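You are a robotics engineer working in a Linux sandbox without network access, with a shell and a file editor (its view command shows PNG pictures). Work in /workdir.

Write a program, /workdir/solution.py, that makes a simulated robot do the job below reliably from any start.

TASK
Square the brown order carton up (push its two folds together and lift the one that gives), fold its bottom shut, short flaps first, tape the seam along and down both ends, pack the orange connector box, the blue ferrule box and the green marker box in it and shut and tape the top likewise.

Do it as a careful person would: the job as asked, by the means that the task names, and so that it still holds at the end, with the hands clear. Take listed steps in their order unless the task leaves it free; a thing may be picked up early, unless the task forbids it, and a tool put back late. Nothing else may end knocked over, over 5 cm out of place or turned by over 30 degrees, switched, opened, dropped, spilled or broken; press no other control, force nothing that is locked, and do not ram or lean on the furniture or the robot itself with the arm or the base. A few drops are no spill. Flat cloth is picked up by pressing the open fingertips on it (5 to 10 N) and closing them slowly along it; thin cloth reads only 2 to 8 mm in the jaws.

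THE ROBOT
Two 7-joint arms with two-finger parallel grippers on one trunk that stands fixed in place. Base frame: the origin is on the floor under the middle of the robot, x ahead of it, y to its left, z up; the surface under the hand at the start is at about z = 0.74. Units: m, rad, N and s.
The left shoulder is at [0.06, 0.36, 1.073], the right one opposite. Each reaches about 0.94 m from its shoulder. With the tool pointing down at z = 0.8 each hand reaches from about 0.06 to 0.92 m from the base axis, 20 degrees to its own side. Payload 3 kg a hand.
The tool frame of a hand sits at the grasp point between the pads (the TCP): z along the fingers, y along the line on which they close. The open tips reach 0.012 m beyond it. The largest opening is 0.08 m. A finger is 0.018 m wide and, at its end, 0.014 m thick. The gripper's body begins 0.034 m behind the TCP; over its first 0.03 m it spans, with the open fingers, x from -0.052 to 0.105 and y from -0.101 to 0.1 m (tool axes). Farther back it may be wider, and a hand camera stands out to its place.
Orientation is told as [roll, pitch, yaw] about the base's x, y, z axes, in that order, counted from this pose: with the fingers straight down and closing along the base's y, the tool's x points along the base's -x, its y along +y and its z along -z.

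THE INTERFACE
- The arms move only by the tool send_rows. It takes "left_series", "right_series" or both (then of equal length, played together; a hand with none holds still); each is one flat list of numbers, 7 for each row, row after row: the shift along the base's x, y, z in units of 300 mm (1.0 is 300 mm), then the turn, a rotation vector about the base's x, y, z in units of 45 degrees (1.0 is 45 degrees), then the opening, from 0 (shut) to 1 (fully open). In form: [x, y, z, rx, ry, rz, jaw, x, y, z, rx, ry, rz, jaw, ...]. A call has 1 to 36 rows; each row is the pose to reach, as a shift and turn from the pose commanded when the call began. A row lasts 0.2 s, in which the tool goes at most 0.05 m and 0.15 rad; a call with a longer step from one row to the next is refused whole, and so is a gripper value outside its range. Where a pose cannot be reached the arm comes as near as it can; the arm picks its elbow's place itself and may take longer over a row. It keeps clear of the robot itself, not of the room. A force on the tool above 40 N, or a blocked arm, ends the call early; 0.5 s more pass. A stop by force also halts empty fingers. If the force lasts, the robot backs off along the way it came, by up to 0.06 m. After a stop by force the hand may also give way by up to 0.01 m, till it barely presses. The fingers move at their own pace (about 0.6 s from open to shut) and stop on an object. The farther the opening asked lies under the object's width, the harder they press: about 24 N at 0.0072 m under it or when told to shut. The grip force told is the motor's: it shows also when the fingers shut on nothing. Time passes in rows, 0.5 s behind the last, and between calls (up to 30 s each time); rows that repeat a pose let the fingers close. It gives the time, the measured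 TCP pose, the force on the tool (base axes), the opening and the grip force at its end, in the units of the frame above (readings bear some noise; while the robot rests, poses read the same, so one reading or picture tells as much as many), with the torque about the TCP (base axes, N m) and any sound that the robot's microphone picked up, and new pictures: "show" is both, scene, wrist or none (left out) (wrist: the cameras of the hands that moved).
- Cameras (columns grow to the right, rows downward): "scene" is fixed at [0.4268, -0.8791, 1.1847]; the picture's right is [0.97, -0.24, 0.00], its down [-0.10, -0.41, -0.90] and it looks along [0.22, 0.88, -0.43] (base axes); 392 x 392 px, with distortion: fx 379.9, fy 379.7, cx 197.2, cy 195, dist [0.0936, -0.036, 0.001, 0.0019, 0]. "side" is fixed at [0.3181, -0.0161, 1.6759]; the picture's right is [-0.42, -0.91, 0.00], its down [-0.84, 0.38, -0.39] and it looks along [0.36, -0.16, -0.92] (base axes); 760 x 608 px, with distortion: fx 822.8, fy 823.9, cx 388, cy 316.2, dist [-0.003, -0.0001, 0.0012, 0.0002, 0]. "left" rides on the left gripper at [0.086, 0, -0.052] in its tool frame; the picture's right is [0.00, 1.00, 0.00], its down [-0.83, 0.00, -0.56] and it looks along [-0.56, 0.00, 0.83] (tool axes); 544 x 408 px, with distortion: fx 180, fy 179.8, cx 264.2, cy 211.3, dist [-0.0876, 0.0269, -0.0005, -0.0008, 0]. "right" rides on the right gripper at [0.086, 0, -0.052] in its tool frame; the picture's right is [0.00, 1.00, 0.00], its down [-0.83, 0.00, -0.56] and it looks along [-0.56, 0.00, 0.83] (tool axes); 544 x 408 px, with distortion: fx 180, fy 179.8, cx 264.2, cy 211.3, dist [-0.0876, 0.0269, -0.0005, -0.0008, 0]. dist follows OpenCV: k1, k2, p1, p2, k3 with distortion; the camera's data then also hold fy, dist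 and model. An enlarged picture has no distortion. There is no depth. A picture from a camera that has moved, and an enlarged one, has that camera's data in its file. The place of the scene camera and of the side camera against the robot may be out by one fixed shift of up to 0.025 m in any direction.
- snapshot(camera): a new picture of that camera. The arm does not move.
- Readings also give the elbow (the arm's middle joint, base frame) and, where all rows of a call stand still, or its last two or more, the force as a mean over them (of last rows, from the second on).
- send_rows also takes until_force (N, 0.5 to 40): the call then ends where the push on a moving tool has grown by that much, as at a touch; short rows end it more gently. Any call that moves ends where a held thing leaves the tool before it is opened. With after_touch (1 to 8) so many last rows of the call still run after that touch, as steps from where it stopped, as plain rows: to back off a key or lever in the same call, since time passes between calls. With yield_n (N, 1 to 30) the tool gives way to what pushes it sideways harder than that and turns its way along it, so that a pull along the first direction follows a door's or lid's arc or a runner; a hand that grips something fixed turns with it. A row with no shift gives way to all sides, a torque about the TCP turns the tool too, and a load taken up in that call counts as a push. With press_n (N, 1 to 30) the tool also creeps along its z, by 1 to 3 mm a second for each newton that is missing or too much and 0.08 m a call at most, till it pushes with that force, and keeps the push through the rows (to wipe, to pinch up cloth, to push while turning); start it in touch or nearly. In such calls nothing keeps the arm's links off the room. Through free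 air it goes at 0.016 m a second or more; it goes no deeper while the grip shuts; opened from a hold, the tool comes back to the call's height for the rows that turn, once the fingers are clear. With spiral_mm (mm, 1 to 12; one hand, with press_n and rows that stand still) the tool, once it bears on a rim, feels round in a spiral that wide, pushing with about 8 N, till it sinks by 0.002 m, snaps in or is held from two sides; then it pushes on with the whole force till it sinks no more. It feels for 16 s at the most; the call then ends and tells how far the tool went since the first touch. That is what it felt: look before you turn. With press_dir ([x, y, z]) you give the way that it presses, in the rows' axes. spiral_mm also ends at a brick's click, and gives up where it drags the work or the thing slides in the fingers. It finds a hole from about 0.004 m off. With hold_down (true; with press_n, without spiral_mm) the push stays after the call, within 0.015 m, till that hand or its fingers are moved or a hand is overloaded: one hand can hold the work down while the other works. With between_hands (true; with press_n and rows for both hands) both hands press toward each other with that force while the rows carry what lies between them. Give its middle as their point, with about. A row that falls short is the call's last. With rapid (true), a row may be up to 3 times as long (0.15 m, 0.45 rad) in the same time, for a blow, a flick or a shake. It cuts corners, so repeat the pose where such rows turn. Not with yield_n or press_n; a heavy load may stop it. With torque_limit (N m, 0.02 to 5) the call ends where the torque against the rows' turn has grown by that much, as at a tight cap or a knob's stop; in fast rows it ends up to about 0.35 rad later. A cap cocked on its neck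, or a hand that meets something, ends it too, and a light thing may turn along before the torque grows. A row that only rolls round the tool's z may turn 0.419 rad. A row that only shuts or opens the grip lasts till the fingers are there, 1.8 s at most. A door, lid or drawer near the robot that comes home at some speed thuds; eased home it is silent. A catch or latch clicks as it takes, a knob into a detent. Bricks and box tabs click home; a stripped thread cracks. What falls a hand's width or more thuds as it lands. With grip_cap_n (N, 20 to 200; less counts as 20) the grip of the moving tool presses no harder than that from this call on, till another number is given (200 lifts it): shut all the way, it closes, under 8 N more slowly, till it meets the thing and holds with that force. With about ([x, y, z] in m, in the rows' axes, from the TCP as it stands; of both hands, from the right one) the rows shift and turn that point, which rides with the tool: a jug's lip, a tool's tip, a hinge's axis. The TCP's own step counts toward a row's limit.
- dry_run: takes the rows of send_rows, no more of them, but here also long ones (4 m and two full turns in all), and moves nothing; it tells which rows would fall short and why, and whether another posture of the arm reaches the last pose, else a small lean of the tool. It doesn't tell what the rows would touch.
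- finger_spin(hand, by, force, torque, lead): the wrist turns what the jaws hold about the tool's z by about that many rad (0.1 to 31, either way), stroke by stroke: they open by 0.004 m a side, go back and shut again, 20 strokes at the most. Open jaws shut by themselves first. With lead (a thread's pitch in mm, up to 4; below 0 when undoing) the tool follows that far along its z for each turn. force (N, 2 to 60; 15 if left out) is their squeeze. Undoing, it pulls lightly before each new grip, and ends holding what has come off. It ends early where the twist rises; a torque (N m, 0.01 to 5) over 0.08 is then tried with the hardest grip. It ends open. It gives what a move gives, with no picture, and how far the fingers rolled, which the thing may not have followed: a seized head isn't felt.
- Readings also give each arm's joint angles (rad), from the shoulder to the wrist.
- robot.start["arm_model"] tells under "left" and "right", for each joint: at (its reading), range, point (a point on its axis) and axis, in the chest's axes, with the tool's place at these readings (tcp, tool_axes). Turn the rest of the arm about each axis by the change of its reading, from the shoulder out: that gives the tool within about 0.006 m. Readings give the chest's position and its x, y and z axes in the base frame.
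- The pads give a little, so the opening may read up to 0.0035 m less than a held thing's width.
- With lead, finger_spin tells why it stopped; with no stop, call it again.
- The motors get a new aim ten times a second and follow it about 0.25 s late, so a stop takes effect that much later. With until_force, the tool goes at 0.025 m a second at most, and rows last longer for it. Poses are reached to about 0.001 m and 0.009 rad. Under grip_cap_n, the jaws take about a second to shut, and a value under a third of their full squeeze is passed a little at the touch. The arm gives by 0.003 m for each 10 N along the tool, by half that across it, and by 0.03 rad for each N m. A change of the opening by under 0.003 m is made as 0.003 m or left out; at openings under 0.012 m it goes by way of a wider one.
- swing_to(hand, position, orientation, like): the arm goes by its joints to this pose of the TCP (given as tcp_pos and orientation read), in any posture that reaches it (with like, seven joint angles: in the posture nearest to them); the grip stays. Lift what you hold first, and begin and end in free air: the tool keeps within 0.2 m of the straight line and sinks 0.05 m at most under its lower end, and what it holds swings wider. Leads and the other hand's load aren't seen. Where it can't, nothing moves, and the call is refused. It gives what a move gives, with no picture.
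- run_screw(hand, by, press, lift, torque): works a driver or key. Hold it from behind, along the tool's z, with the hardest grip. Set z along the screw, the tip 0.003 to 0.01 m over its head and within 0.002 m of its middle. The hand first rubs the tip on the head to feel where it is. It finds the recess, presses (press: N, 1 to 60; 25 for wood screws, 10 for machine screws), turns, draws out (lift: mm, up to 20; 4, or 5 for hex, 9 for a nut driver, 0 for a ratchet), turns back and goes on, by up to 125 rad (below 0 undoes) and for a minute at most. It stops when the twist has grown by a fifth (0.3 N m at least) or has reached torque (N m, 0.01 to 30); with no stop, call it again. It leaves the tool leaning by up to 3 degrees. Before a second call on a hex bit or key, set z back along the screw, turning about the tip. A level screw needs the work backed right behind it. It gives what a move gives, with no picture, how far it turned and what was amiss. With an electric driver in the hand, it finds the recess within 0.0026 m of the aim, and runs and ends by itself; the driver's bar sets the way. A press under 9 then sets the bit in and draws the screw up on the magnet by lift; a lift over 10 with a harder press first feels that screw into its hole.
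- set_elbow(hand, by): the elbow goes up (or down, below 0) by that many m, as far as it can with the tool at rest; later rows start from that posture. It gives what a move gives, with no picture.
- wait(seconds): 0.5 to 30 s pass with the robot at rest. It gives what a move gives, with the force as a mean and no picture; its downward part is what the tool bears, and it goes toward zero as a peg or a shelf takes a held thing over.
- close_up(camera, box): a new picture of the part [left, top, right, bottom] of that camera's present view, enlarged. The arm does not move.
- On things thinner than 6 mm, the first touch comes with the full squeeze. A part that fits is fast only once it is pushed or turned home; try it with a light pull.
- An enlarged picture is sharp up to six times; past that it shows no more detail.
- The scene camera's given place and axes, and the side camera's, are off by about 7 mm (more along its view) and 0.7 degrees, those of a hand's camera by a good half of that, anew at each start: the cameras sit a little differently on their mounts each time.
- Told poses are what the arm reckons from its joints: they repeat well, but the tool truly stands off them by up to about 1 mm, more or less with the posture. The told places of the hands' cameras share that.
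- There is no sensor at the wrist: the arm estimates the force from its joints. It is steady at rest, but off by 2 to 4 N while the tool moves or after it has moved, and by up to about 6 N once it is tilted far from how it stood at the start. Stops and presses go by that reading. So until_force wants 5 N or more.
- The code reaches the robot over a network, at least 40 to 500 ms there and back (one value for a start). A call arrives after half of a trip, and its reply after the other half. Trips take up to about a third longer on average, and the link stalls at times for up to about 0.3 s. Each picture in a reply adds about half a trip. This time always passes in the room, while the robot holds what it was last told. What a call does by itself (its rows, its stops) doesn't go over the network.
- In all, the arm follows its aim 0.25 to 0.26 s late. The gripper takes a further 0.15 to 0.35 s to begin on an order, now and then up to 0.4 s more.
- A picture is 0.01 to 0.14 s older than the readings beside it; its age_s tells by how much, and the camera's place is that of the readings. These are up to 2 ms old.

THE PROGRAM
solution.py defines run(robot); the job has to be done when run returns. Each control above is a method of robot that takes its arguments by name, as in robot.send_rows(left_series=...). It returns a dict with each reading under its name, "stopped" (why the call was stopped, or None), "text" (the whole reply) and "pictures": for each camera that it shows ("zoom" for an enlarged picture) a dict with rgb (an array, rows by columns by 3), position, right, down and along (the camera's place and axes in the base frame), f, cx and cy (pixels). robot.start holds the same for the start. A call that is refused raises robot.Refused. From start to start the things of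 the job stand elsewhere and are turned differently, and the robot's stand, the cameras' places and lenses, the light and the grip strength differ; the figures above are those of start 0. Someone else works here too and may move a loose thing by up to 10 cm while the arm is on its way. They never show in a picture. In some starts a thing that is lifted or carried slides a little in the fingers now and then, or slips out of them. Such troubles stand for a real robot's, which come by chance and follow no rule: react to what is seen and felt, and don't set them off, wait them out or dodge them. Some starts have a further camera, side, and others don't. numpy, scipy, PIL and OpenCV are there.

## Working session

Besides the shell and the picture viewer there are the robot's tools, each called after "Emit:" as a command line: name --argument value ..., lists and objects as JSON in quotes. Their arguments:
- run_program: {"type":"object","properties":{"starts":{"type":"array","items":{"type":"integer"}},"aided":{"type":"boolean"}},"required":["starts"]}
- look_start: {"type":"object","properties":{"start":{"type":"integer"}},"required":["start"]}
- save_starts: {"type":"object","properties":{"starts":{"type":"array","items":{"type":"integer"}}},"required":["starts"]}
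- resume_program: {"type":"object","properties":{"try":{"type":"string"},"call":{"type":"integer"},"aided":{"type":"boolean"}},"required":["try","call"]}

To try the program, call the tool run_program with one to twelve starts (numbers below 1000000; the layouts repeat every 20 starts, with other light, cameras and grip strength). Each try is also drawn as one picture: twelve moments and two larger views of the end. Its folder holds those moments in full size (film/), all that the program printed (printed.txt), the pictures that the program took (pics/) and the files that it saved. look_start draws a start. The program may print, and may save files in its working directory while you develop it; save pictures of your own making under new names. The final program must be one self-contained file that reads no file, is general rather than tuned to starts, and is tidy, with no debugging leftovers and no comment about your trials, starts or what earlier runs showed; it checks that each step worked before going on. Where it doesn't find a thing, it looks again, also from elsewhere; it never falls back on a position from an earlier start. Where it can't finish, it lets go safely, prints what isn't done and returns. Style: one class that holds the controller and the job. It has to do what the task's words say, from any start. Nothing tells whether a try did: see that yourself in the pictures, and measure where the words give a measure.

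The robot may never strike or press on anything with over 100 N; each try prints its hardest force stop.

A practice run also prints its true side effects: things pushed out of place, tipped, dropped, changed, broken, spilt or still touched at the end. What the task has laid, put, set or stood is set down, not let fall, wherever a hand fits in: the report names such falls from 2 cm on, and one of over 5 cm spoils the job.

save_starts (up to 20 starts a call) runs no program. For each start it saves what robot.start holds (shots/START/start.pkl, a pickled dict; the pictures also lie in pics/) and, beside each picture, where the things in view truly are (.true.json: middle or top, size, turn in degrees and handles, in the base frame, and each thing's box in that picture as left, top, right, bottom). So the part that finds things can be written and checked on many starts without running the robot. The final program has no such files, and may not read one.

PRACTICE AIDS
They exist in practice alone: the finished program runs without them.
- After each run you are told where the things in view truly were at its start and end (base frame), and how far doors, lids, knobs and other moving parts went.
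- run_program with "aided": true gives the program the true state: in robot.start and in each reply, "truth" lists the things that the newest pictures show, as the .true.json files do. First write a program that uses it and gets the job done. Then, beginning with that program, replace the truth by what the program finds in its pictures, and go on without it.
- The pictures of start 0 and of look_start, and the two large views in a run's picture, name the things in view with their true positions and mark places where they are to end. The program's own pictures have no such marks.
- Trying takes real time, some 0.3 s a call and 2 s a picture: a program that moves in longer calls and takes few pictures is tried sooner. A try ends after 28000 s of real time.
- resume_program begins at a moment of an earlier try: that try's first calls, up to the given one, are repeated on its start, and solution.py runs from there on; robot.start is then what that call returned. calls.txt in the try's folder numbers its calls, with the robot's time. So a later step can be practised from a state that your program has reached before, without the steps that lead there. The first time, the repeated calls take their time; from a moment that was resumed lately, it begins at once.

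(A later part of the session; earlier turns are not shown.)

```bash
cd /workdir; cat src/head.py src/see.py
```

```text
"""Squares a folding carton up, tapes its bottom, packs three boxes into it and tapes its top.

Everything is found in the pictures of the two hand cameras, by fitting shape models to them.
Lengths are in metres and angles in degrees, in the robot's base frame.
"""
from contextlib import contextmanager, suppress
from functools import partial
from itertools import product

import cv2
import numpy as np
from scipy.spatial.transform import Rotation

HANDS = ('left', 'right')
X, Y, Z = np.eye(3)
TABLE = 0.74
FAST, BRISK, EASY, SLOW, CREEP = 0.048, 0.03, 0.016, 0.009, 0.005    # way of the tool in one row
ROW_TURN = 0.145                                                     # turn in one row (rad)
OPENING = 0.08

# The carton, from its middle to the middle of its walls' board.
HALF_LONG, HALF_SHORT, FLAP, BOARD = 0.112, 0.082, 0.08, 0.004
DEPTH, EDGE = 0.1, HALF_LONG + BOARD / 2
LEG = 0.046    # how far the tape goes down an end wall
FLAT_HALF, SLOT = np.array([0.19, 0.13]), -0.03
BOXES = {'green marker box': (0.1, 0.048, 0.032),
         'blue ferrule box': (0.08, 0.05, 0.036),
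         'orange connector box': (0.09, 0.052, 0.04)}
# In the order of packing: the hand's lean, the place along the carton and the hand's height at letting go.
PACKING = (('green marker box', 30, 0.06, 0.049), ('blue ferrule box', -25, -0.05, 0.053),
           ('orange connector box', 0, 0.003, 0.054))

# The tape gun in its own frame: x from the handle to the nose, z along the roller.
GUN_HALF_WIDTH, HANDLE_WIDTH, ROLLER_RADIUS = 0.029, 0.022, 0.0125
GUN_GRIP = np.array([-0.042, -0.017, -0.002])
ROLL, ROLLER = np.array([0.0364, 0.0093, 0.0]), np.array([0.14, -0.05, 0.0])

# Places that both arms reach well.
FLAT_PLACE = np.array([0.47, 0.02, TABLE])
WORK_PLACE, WORK_HEADING = np.array([0.5, 0.12, TABLE]), 12
PACK_PLACE = np.array([0.465, 0.11, TABLE])
REST = np.array([0.45, -0.28, 1.08])    # where the right hand waits
ELBOW_OUT = (-0.2, 0.8, 0.6, 1.5, 0.0, 1.6, -2.5)    # joint angles, the same for either arm
LEVEL_HAND = (0.3, 0.4, -0.2, 2.4, 1.8, 1.4, -0.5)
PARKING = [np.array([x, 0.325, TABLE]) for x in (0.8, 0.72, 0.64)]
LEFT_SIDE, RIGHT_SIDE = (0.52, 0.18), (0.52, -0.5)    # middles of the table that each hand serves
OUTLOOK = {'left': ((0.3, -0.05, 0), (0.7, 0.45, 2)), 'right': ((0.3, -0.65, 0), (0.6, -0.15, 2))}

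# How far a guess may be off: a thing's x, y and heading; a camera's place and turn (rad) on its mount.
SPREADS, MOUNT_SPREADS = (0.02, 0.02, 15), (0.002, 0.002, 0.005, 0.004, 0.004, 0.004)


def turn(axis, degrees):
    return Rotation.from_rotvec(np.asarray(axis) * np.radians(degrees)).as_matrix()


def rotvec(rotation):
    return Rotation.from_matrix(rotation).as_rotvec()


def along(heading):
    return turn(Z, heading) @ X


def wrap(angle, period=360):
    return (angle + period / 2) % period - period / 2


def frame(z, x):
    return np.column_stack([x, np.cross(z, x), z])


def upright(yaw=0):
    """The tool with its fingers down; at yaw 0 they close along y and the camera is behind."""
    return frame(-Z, -along(yaw))


def leaning(toward, lean, camera=-1, down=-Z):
    """The tool with its fingers tipped from `down` to `toward`; camera=1 puts the camera ahead."""
    sin, cos = np.sin(np.radians(lean)), np.cos(np.radians(lean))
    return frame(toward * sin + down * cos, camera * (toward * cos - down * sin))


def to(position=None, rotation=None, jaw=None, pace=FAST):
    """A waypoint; what is left out stays as it was."""
    return position, rotation, jaw, pace


def tip_at(point, rotation, camera=-1, pace=FAST):
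    """A waypoint that puts the leading edge of the open fingertips on a point."""
    return to(point - rotation @ (0.009 * camera, 0, 0.012), rotation, 1, pace)


def on_flap(hinge, inward, angle, radius, gap):
    """A point over the outer face of a flap that is folded inward from upright by `angle`."""
    sin, cos = np.sin(np.radians(angle)), np.cos(np.radians(angle))
    return hinge + inward * (radius * sin - gap * cos) + Z * (radius * cos + gap * sin)


GUN_HOLD = upright(0)    # the tool's axes in the gun's frame


# -------------------------------------------------------------------- shape models
# A model is a list of convex parts, each a colour and its corner points, drawn in that order.

def block(low, high):
    return np.array(list(product(*zip(low, high))), float)


def disc(centre, radius, half_height):
    return np.array([centre + along(angle) * radius + Z * height
                     for angle in range(0, 360, 15) for height in (-half_height, half_height)])


def placed(parts, x, y, heading, rise=0.0):
    return [(colour, points @ turn(Z, heading).T + (x, y, TABLE + rise)) for colour, points in parts]


def on_table(pose):
    """x, y and heading as a point on the table and a heading."""
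    return np.array([pose[0], pose[1], TABLE]), pose[2]


def box_model(name, size):
    return [(name, block(np.multiply(size, (-0.5, -0.5, 0)), np.multiply(size, (0.5, 0.5, 1))))]


def flat_model():
    """The flat carton; the fold that gives lies along +x and a little off the table."""
    length, width = FLAT_HALF
    return [('card', np.vstack([block((-length + 0.001, -width, 0.003), (-length + 0.001, width, 0.005)),
                                block((SLOT, -width, 0.006), (length, width, 0.0125))]))]


def sleeve_model(angle):
    """The carton lying on a long wall, with its end walls at an angle to the table."""
    wall = turn(Y, -angle) @ X * HALF_SHORT
    floor = block((-EDGE, -FLAT_HALF[1], wall[2] + 0.003), (EDGE, FLAT_HALF[1], wall[2] + 0.003))
    return [('card', np.vstack([floor - wall, floor + wall]))]


def carton_model(height, skew, *flaps):
    """The standing carton; its upper flaps (far, left, near, right) are folded in by the given angles."""
    long, short = X * HALF_LONG, along(90 + skew) * (HALF_SHORT + 0.001)
    rim = np.array([long - short, long + short, short - long, -long - short]) + Z * (height - BOARD)
    parts = [('card', np.vstack([rim, rim * (1, 1, 0)]))]
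    for side, angle in enumerate(flaps):
        ends = rim[[side, (side + 1) % 4]] - Z * (BOARD, 0)[side % 2]
        crease = (ends[1] - ends[0]) / np.linalg.norm(ends[1] - ends[0])
        hinge = ends + np.outer((0.005, -0.005), crease)
        parts.append(('card', np.vstack([on_flap(hinge, np.cross(Z, crease), angle, radius, gap)
                                         for radius in (0, FLAP) for gap in (-0.001, 0.001)])))
    return parts


def gun_model(side=1):
    """Handle, roll and hub of the gun on the table; with side -1 it lies on its other face."""
    parts = [('blue', block((-0.154, -0.028, -0.014), (-0.026, -0.006, 0.014))),
             ('orange', disc(ROLL, 0.0515, 0.024)), ('blue', disc(ROLL + Z * 0.025, 0.0365, 0.002))]
    return [(colour, points * (1, side, 1) + Z * GUN_HALF_WIDTH) for colour, points in parts]


# -------------------------------------------------------------------- fitting models to pictures

def make_view(picture, mount):
    """A hand picture without distortion and without the rows that show the fingers, as one map per colour."""
    def above(values, level, width):
        return np.clip(0.5 + (values - level) / width, 0, 1)

    lens = np.array([[picture['f'], 0, picture['cx']], [0, picture['fy'], picture['cy']], [0, 0, 1]])
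    white = np.median(picture['rgb'][-24:, 200:-200], axis=(0, 1))    # the gripper's body
    rgb = cv2.undistort(picture['rgb'], lens, np.array(picture['dist'], float)) * (white[1] / white)
    red, green, blue = np.log(rgb[:int(picture['cy'] + 0.22 * picture['f'])] + 8).astype(np.float32).transpose(2, 0, 1)
    warmth = red - blue
    maps = {'orange': above(warmth, 0.85, 0.3), 'blue': above(-warmth, 0.3, 0.3),
            'green': above(green - np.maximum(red, blue), 0.15, 0.15)}
    maps['card'] = above(warmth, 0.3, 0.3) - above(warmth, 1.2, 0.3) / 2
    label = above(blue - np.percentile(blue, 30), 0.45, 0.3) * above(-warmth, -0.35, 0.2)
    for name in BOXES:
        own = maps[name.split()[0]]
        whole = np.minimum(own + label * cv2.dilate(own, np.ones((25, 25))), 1)
        maps[name] = cv2.morphologyEx(whole, cv2.MORPH_CLOSE, np.ones((5, 5)))
    return dict(maps, warmth=warmth, light=green, lens=lens, mount=mount, position=np.array(picture['position']),
                axes=np.array([picture[key] for key in ('right', 'down', 'along')]))


def project(view, points):
    """The pixels of points; `mount` is the shift and turn by which the camera sits off its told place."""
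    local = (points - view['position']) @ view['axes'].T - view['mount'][:3]
    pixels = (local + np.cross(view['mount'][3:], local)) @ view['lens'].T
    return pixels[..., :2] / np.maximum(pixels[..., 2:], 0.005)


def read(image, pixels):
    """An image's values at an array of pixels; nan outside it."""
    return cv2.remap(image.astype(np.float32), pixels.astype(np.float32), None, cv2.INTER_LINEAR, borderValue=np.nan)


def sample(views, colour, points):
    """The mean of a map at an array of points in space, over the views that show them; nan where none does."""
    values = np.array([read(view[colour], project(view, points)) for view in views])
    count = np.isfinite(values).sum(0)
    return np.nansum(values, 0) / np.where(count, count, np.nan)


def draw(view, parts):
    """One mask for each colour of a model."""
    masks = {colour: np.zeros(view['light'].shape, np.uint8) for colour, _ in parts}
    for colour, points in parts:
        outline = cv2.convexHull(np.round(project(view, points) * 16).astype(np.int32))
        for other, mask in masks.items():
            cv2.fillConvexPoly(mask, outline, int(other == colour), shift=4)
    return masks


def match_outline(view, parts, reach):
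    """Pairs points on a model's outlines with edges of their colour that lie within reach (pixels).

    Returns how many points are in view, and a function that tells how far a changed model misses the edges.
    """
    masks, offsets = draw(view, parts), np.arange(-reach - 2, reach + 3)
    pairs, in_view = [], 0
    for number, (colour, corners) in enumerate(parts):
        pixels = project(view, corners)
        ring = cv2.convexHull(pixels.astype(np.float32), returnPoints=False)[:, 0]
        sides = pixels[np.roll(ring, -1)] - pixels[ring]
        lengths = np.linalg.norm(sides, axis=1) + 1e-9
        counts = np.clip(lengths / 3, 1, 150).astype(int)
        part = np.concatenate([(np.arange(count) + 0.5) / count for count in counts])[:, None]
        start, end = (np.eye(len(corners))[np.repeat(ends, counts)] for ends in (ring, np.roll(ring, -1)))
        blends, normals = start + (end - start) * part, np.repeat(sides[:, ::-1] * (1, -1) / lengths[:, None], counts, 0)
        spots = project(view, blends @ corners)
        lines = spots[:, None] + normals[:, None] * offsets[:, None]
        drawn, seen = read(masks[colour], lines), read(view[colour], lines)
        visible = drawn[:, reach] - drawn[:, reach + 4] > 0.7
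        drops, middles = np.nan_to_num(seen[:, :-4] - seen[:, 4:]).clip(0), offsets[2:-2]
        best = middles[(drops * (1 - 0.4 * (middles / reach) ** 2)).argmax(1)]
        drops *= abs(middles - best[:, None]) <= 3
        good = visible & (drops.max(1) > 0.55)
        edges = (spots[good] * normals[good]).sum(1) + drops[good] @ middles / drops[good].sum(1)
        pairs.append((number, blends[good], normals[good], edges))
        in_view += visible.sum()
    return in_view, lambda view, parts: np.concatenate([
        (project(view, blends @ parts[number][1]) * normals).sum(1) - edges for number, blends, normals, edges in pairs])


def adjust(scene, start, spreads, reaches):
    """Changes the numbers that make a scene, a list of views with their models, till the outlines match.

    The spreads tell how far each number may be expected to be off. Returns the numbers, and the share
    of the outlines that then lies on edges.
    """
    def miss(numbers):
        return np.concatenate([match(*seen) for match, seen in zip(matches, scene(*numbers))])

    numbers, spreads = np.array(start, float), np.array(spreads)
    for reach in reaches:
        in_view, matches = zip(*(match_outline(*seen, reach) for seen in scene(*numbers)))
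        misses = miss(numbers)
        slopes = np.array([miss(numbers + step) - misses for step in np.diag(spreads) / 100]) * 100
        weighted = slopes * 0.1 / (1 + (misses * 4 / reach) ** 2)
        numbers -= spreads * np.linalg.solve(weighted @ slopes.T + np.eye(len(spreads)),
                                             weighted @ misses + (numbers - start) / spreads)
    return numbers, np.sum(abs(miss(numbers)) < 2.5) / max(sum(in_view), 20)


def fit(views, model, start, spreads, reaches=(24, 24, 16, 12, 8, 6, 5, 5)):
    return adjust(lambda *numbers: product(views, [model(*numbers)]), start, spreads, reaches)


def search(views, parts, around, reach):
    """The place and heading, within reach of a point, at which a model's plan covers its colours best."""
    cell, top = 0.004, TABLE + max(points[:, 2].max() for _, points in parts)
    half = int(max(np.linalg.norm(points[:, :2], axis=1).max() for _, points in parts) / cell) + 1
    offsets = np.arange(-int(reach / cell) - half, int(reach / cell) + half + 1) * cell
    grid = np.dstack(np.broadcast_arrays(around[0] + offsets, around[1] + offsets[:, None], top))
    plans = {colour: np.nan_to_num(2 * sample(views, colour, grid) - 1).astype(np.float32) for colour, _ in parts}
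    above = dict(light=np.zeros((2 * half + 1,) * 2), position=-Z * 100, axes=np.eye(3), mount=np.zeros(6),
                 lens=np.array([[100 / cell, 0, half], [0, 100 / cell, half], [0, 0, 1]]))
    found = []
    for heading in range(-180, 180, 10):
        score = sum(cv2.matchTemplate(plans[colour], mask.astype(np.float32), cv2.TM_CCORR)
                    for colour, mask in draw(above, placed(parts, 0, 0, heading)).items())
        row, column = np.unravel_index(score.argmax(), score.shape)
        found.append((score.max(), *grid[row + half, column + half, :2], heading))
    return max(found)[1:]


def locate(views, parts, around, reach):
    """Finds a rigid thing on the table: its x, y and heading, and how well it fits as far as it is in view."""
    pose, match = fit(views, partial(placed, parts), search(views, parts, around, reach), SPREADS, (10, 8, 6, 5, 5))
    middles = np.array([[corners.mean(0) for _, corners in placed(parts, *pose)]])
    return pose, match * np.isfinite(sample(views, 'light', middles)).mean()


def locate_flat(views, around, reach):
    """Finds the flat carton; the dark slots between its flaps tell which way round it lies."""
    def darkness(heading):
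        lines = np.array([[(SLOT + off, side * out, 0.0125) for off in np.linspace(-0.012, 0.012, 13)]
                          for side in (1, -1) for out in np.linspace(0.065, 0.115, 6)])
        light = np.array([sample([view], 'light', placed([(None, lines)], x, y, heading)[0][1]) for view in views])
        depth = np.median(light, -1) - light.min(-1)
        return np.nansum(depth) / max(np.isfinite(depth).sum(), 1)

    (x, y, heading), _ = locate(views, flat_model(), around, reach)
    heading = max(heading, heading + 180, key=darkness)
    return fit(views, partial(placed, flat_model()), (x, y, wrap(heading)), SPREADS, (6, 5, 5))
```

```bash
cd /workdir; cat src/ctrl.py src/look.py
```

```text
class CartonPacker:
    """Controller and job. A step that fails raises RuntimeError, a slip InterruptedError."""

    def __init__(self, robot):
        self.robot = robot
        self.reading = robot.start
        self.heard = ''
        self.aim = {hand: (*self.pose(hand), 1.0) for hand in HANDS}
        self.failures = RuntimeError, InterruptedError, robot.Refused
        self.mounts = {hand: np.zeros(6) for hand in HANDS}
        self.boxes, self.sizes = {}, dict(BOXES)    # where each box is, and its size as it lies
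        self.gun = self.gun_side = self.gun_home = self.gun_in_hand = None
        self.centre = self.heading = self.height = None    # of the carton
        self.flaps = np.zeros(4)

    # ---------------------------------------------------------------- controller

    def pose(self, hand):
        rotation = Rotation.from_euler('xyz', self.reading[hand + '_orientation']).as_matrix()
        return np.array(self.reading[hand + '_tcp_pos']), rotation @ upright()

    def width(self, hand):
        return self.reading[hand + '_grip_width']

    def adopt_pose(self, hands):
        """Takes the measured pose for the commanded one, as the robot does after a stop or a press."""
        for hand in hands:
            self.aim[hand] = (*self.pose(hand), self.aim[hand][2])

    def send(self, series, **options):
        self.reading = self.robot.send_rows(**{hand + '_series': rows for hand, rows in series.items()}, **options)
        text, stopped = self.reading['text'], self.reading['stopped']
        self.heard += ' '.join(line for line in text.splitlines() if line.startswith('heard'))
        if stopped or 'press_n' in options or 'out of reach' in text:
            self.adopt_pose(series)
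        if stopped and 'left the tool' in stopped:
            raise InterruptedError(stopped)
        if stopped and 'until_force' not in options:
            raise RuntimeError(stopped)

    @staticmethod
    def rows_through(starts, paths):
        """Straight rows through each path's waypoints; all paths pass their n-th waypoint together."""
        now, rows = dict(starts), {key: [] for key in paths}
        for index in range(max(map(len, paths.values()))):
            legs, count = {}, 1
            for key, path in paths.items():
                *goal, pace = path[index] if index < len(path) else to()
                goal = [old if new is None else new for old, new in zip(now[key], goal)]
                legs[key] = goal[0] - now[key][0], rotvec(goal[1] @ now[key][1].T), goal[2]
                need = max(np.linalg.norm(legs[key][0]) / pace, np.linalg.norm(legs[key][1]) / ROW_TURN)
                count = max(count, int(np.ceil(need - 1e-6)))
            for key, (shift, swing, jaw) in legs.items():
                position, rotation, _ = now[key]
                rows[key] += [(position + shift * part, Rotation.from_rotvec(swing * part).as_matrix() @ rotation, jaw)
                              for part in np.arange(1, count + 1) / count]
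                now[key] = rows[key][-1]
        return rows

    @staticmethod
    def as_series(rows, start):
        return [float(number) for position, rotation, jaw in rows
                for number in (*(position - start[0]) / 0.3, *rotvec(rotation @ start[1].T) / (np.pi / 4), jaw)]

    def move(self, left=(), right=(), **options):
        """Leads the hands through their waypoints."""
        paths = {hand: path for hand, path in zip(HANDS, (left, right)) if path}
        rows = self.rows_through({hand: self.aim[hand] for hand in paths}, paths)
        self.heard = ''
        while any(rows.values()):
            count = min(36, *map(len, rows.values()))
            for hand in paths:
                turned = [np.linalg.norm(rotvec(row[1] @ self.aim[hand][1].T)) for row in rows[hand][:count]]
                count = next((index for index in range(1, count) if turned[index] > 2.9), count)
            series = {hand: self.as_series(rows[hand][:count], self.aim[hand]) for hand in paths}
            for hand in paths:
                self.aim[hand], rows[hand] = rows[hand][count - 1], rows[hand][count:]
            self.send(series, **options)

    def reach(self, hand, position):
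        """Goes to a position feeling its way; tells whether it got there without a touch."""
        self.move(**{hand: [to(position, pace=EASY)]}, until_force=10)
        return not self.reading['stopped']

    def move_both(self, waypoints, inward, *settings):
        """Mirror-image moves: waypoints(inward, *setting) for the left hand, with -inward for the right."""
        self.move(*([waypoints(side * inward, *setting) for setting in settings] for side in (1, -1)))

    def carry(self, middle, path, force):
        """Carries what is clamped between the hands; the path shifts and turns its middle."""
        start = (np.zeros(3), np.eye(3), 1.0)
        series = self.as_series(self.rows_through({'middle': start}, {'middle': path})['middle'], start)
        self.send({hand: series for hand in HANDS}, between_hands=True, press_n=force,
                  about=[float(number) for number in middle - self.pose('right')[0]])

    def swing(self, hand, position, rotation, posture):
        """Goes to a pose in free air by the joints, ending near the given posture."""
        self.reading = self.robot.swing_to(
            hand=hand, position=[float(number) for number in position], like=list(posture),
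            orientation=[float(number) for number in Rotation.from_matrix(rotation @ upright().T).as_euler('xyz')])
        self.adopt_pose([hand])
        if self.reading['stopped']:
            raise RuntimeError(self.reading['stopped'])

    def untwist(self, *hands):
        """Straight moves slowly wind the upper arm round; this brings the elbow back over the arm."""
        for hand in hands:
            joints = self.reading[hand + '_joint angles']
            if abs(joints[2]) > 0.4:
                self.swing(hand, *self.aim[hand][:2], (joints[0] + joints[2], 0, 0, 2.3, 0, 0.9, joints[6]))

    # ---------------------------------------------------------------- looking

    def look(self, *hands):
        return [make_view(self.robot.snapshot(camera=hand)['pictures'][hand], self.mounts[hand]) for hand in hands]

    def overlook(self, centre, height, spread=0.17):
        """Brings the hands to either side above a place and returns their views of it."""
        self.move(*([to(centre + (-0.05, side * spread, height), leaning(X, 10), 1)] for side in (1, -1)))
        self.adopt_pose(HANDS)
        self.untwist(*HANDS)
        return self.look(*HANDS)

    def survey(self):
        """Finds the carton, the gun and the boxes and, from their known shapes, how the cameras sit."""
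        def scene(*numbers):
            mounts, poses = np.reshape(numbers[:12], (2, 6)), np.reshape(numbers[12:], (-1, 3))
            parts = [part for model, pose in zip(models, poses) for part in placed(model, *pose)]
            return [(dict(view, mount=mounts[index % 2]), parts) for index, view in enumerate(views)]

        models, views = [flat_model(), gun_model(), *(box_model(*box) for box in BOXES.items())], []
        for x, spread in ((0.47, 0.27), (0.58, 0.33), (0.38, 0.2)):
            views += self.overlook(np.array([x, -0.07, TABLE]), 0.36, spread)
            self.move([to(np.array([x + 0.03, spread - 0.07, 1.02]), upright(-90))],
                      [to(np.array([x + 0.03, -spread - 0.09, 1.06]), upright(90))])
            views += self.look(*HANDS)
            found = [locate_flat(views, (0.5, -0.1), 0.35), locate(views, models[1], RIGHT_SIDE, 0.3),
                     *(locate(views, model, LEFT_SIDE, 0.33) for model in models[2:])]
            if min(match for _, match in found) > 0.3:
                break
        else:
            raise RuntimeError('could not find the carton, the tape gun and all three boxes')
        numbers, _ = adjust(scene, np.concatenate([np.zeros(12), *(pose for pose, _ in found)]),
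                            MOUNT_SPREADS * 2 + SPREADS * len(found), (10, 8, 6, 5, 5))
        self.mounts = dict(zip(HANDS, numbers[:12].reshape(2, 6)))
        (self.centre, self.heading), self.gun, *boxes = map(on_table, numbers[12:].reshape(-1, 3))
        self.boxes = dict(zip(BOXES, boxes))

    def seek(self, hand, models, around):
        """Which of some models lies near a place, and how; looks again from higher up and from either side."""
        for place in (None, (-0.06, 0), (-0.06, 0.12), (-0.06, -0.12), (-0.2, 0)):
            if place:
                self.move(**{hand: [to(self.aim[hand][0] * (1, 1, 0) + Z * (TABLE + 0.34), jaw=1),
                                    to(np.clip(around + (*place, 0.34), *OUTLOOK[hand]), upright())]})
            views = self.look(hand)
            found = {key: locate(views, parts, around, 0.3 if place else 0.13) for key, parts in models.items()}
            best = max(found, key=lambda key: found[key][1])
            if found[best][1] > 0.5:
                return best, on_table(found[best][0])
        raise RuntimeError('lost sight of what the %s hand was to take' % hand)

    def find_box(self, name):
        """Finds a box, which may have tipped onto its side."""
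        length, width, height = BOXES[name]
        models = {size: box_model(name, size) for size in ((length, width, height), (length, height, width))}
        self.sizes[name], self.boxes[name] = self.seek('left', models, self.boxes[name][0])

    def box_between_fingers(self, name):
        centre, heading = self.boxes[name]
        (x, y, *_), match = fit(self.look('left'), partial(placed, box_model(name, self.sizes[name])),
                                (*centre[:2], heading, 0), (*SPREADS, 0.003))
        return match > 0.3 and np.hypot(x - centre[0], y - centre[1]) < 0.008

    def find_gun(self):
        self.gun_side, self.gun = self.seek('right', {side: gun_model(side) for side in (1, -1)}, self.gun[0])

    def handle_in_fingers(self):
        """How far the held gun's handle looks lifted and tipped in the right hand."""
        def handle(rise, tip, aside, swing):
            (colour, corners), *_ = gun_model()
            corners = (corners - Z * GUN_HALF_WIDTH - GUN_GRIP) @ (turn(Y, tip) @ turn(Z, swing)).T + (0, aside, rise)
            return [(colour, position + corners @ (rotation @ GUN_HOLD.T).T)]

        position, rotation = self.pose('right')
        return fit(self.look('right'), handle, np.zeros(4), (0.004, 8, 0.003, 2))[0][:2]

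    def find_flat_carton(self):
        """Looks at the flat carton from both sides, from higher up if need be."""
        for height, reach in ((0.23, 0.13), (0.36, 0.35)):
            self.move(*([to(self.centre + (0, side * 0.17, height), leaning(-side * Y, 15), 1)] for side in (1, -1)))
            self.adopt_pose(HANDS)
            self.untwist(*HANDS)
            pose, match = locate_flat(self.look(*HANDS), self.centre, reach)
            if match > 0.5:
                self.centre, self.heading = on_table(pose)
                return
        raise RuntimeError('lost sight of the flat carton')

    def fit_carton(self, views, model, guess, spreads):
        """Fits a model near the carton's last place, then farther off; returns its own numbers if it is there."""
        for off in product((0, -0.06, 0.06), (0, -0.06, 0.06), (0, -30, 30)):
            numbers, match = fit(views, lambda x, y, heading, *own: placed(model(*own), x, y, heading),
                                 (*np.add((*self.centre[:2], self.heading), off), *guess), SPREADS + spreads)
            if match > 0.65:
                self.centre, self.heading = on_table(numbers[:3])
                return numbers[3:]
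        return None

    def find_carton(self, short, long, back=0.0):
        """Finds the standing carton and its flaps' angles, expected as given; returns the views."""
        def misfit(side, angle):
            flaps = np.where(np.arange(4) == side, angle, self.flaps)
            parts = placed(carton_model(self.height, skew, *flaps), *self.centre[:2], self.heading)
            return sum(abs(draw(view, parts)['card'] - view['card']).sum() for view in views) + 8 * abs(angle - self.flaps[side])

        for rise, flaps in ((0.17, (short, long) * 2), (0.22, (short, long) * 2), (0.17, self.flaps)):
            views = self.overlook(self.centre - X * back, self.height + rise + 0.06 * (long < 90))
            found = self.fit_carton(views, partial(carton_model, self.height), (0, *flaps), (8, 3, 3, 3, 3))
            if found is not None:
                skew, self.flaps = found[0], found[1:]
                self.flaps = np.array([min((self.flaps[side], *range(-60, 91, 10)), key=partial(misfit, side)) for side in range(4)])
                return views
        raise RuntimeError('the carton is not as it should be')

    def near_half_taped(self, views):
        """Whether tape shows all along the seam's near half and down the near wall."""
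        top, ahead, left = self.axes(self.height)
        line = np.array([*(top - ahead * place for place in np.linspace(0, EDGE - 0.01, 12)),
                         *(top - ahead * EDGE - Z * drop for drop in np.linspace(0.012, LEG - 0.012, 4))])
        warmth = sample(views, 'warmth', line[:, None] + left * np.array([-0.009, 0.009, -0.05, 0.05])[:, None])
        return np.all(warmth[:, :2].min(1) - warmth[:, 2:].mean(1) > 0.12)

    def boxes_inside(self, views):
        """The boxes whose colour shows in the carton's opening."""
        opening = placed([('opening', block((-0.1, -0.07, self.height), (0.1, 0.07, self.height)))], *self.centre[:2], self.heading)
        return {name for name in BOXES
                if sum((draw(view, opening)['opening'] * view[name.split()[0]]).sum() for view in views) > 60}
```

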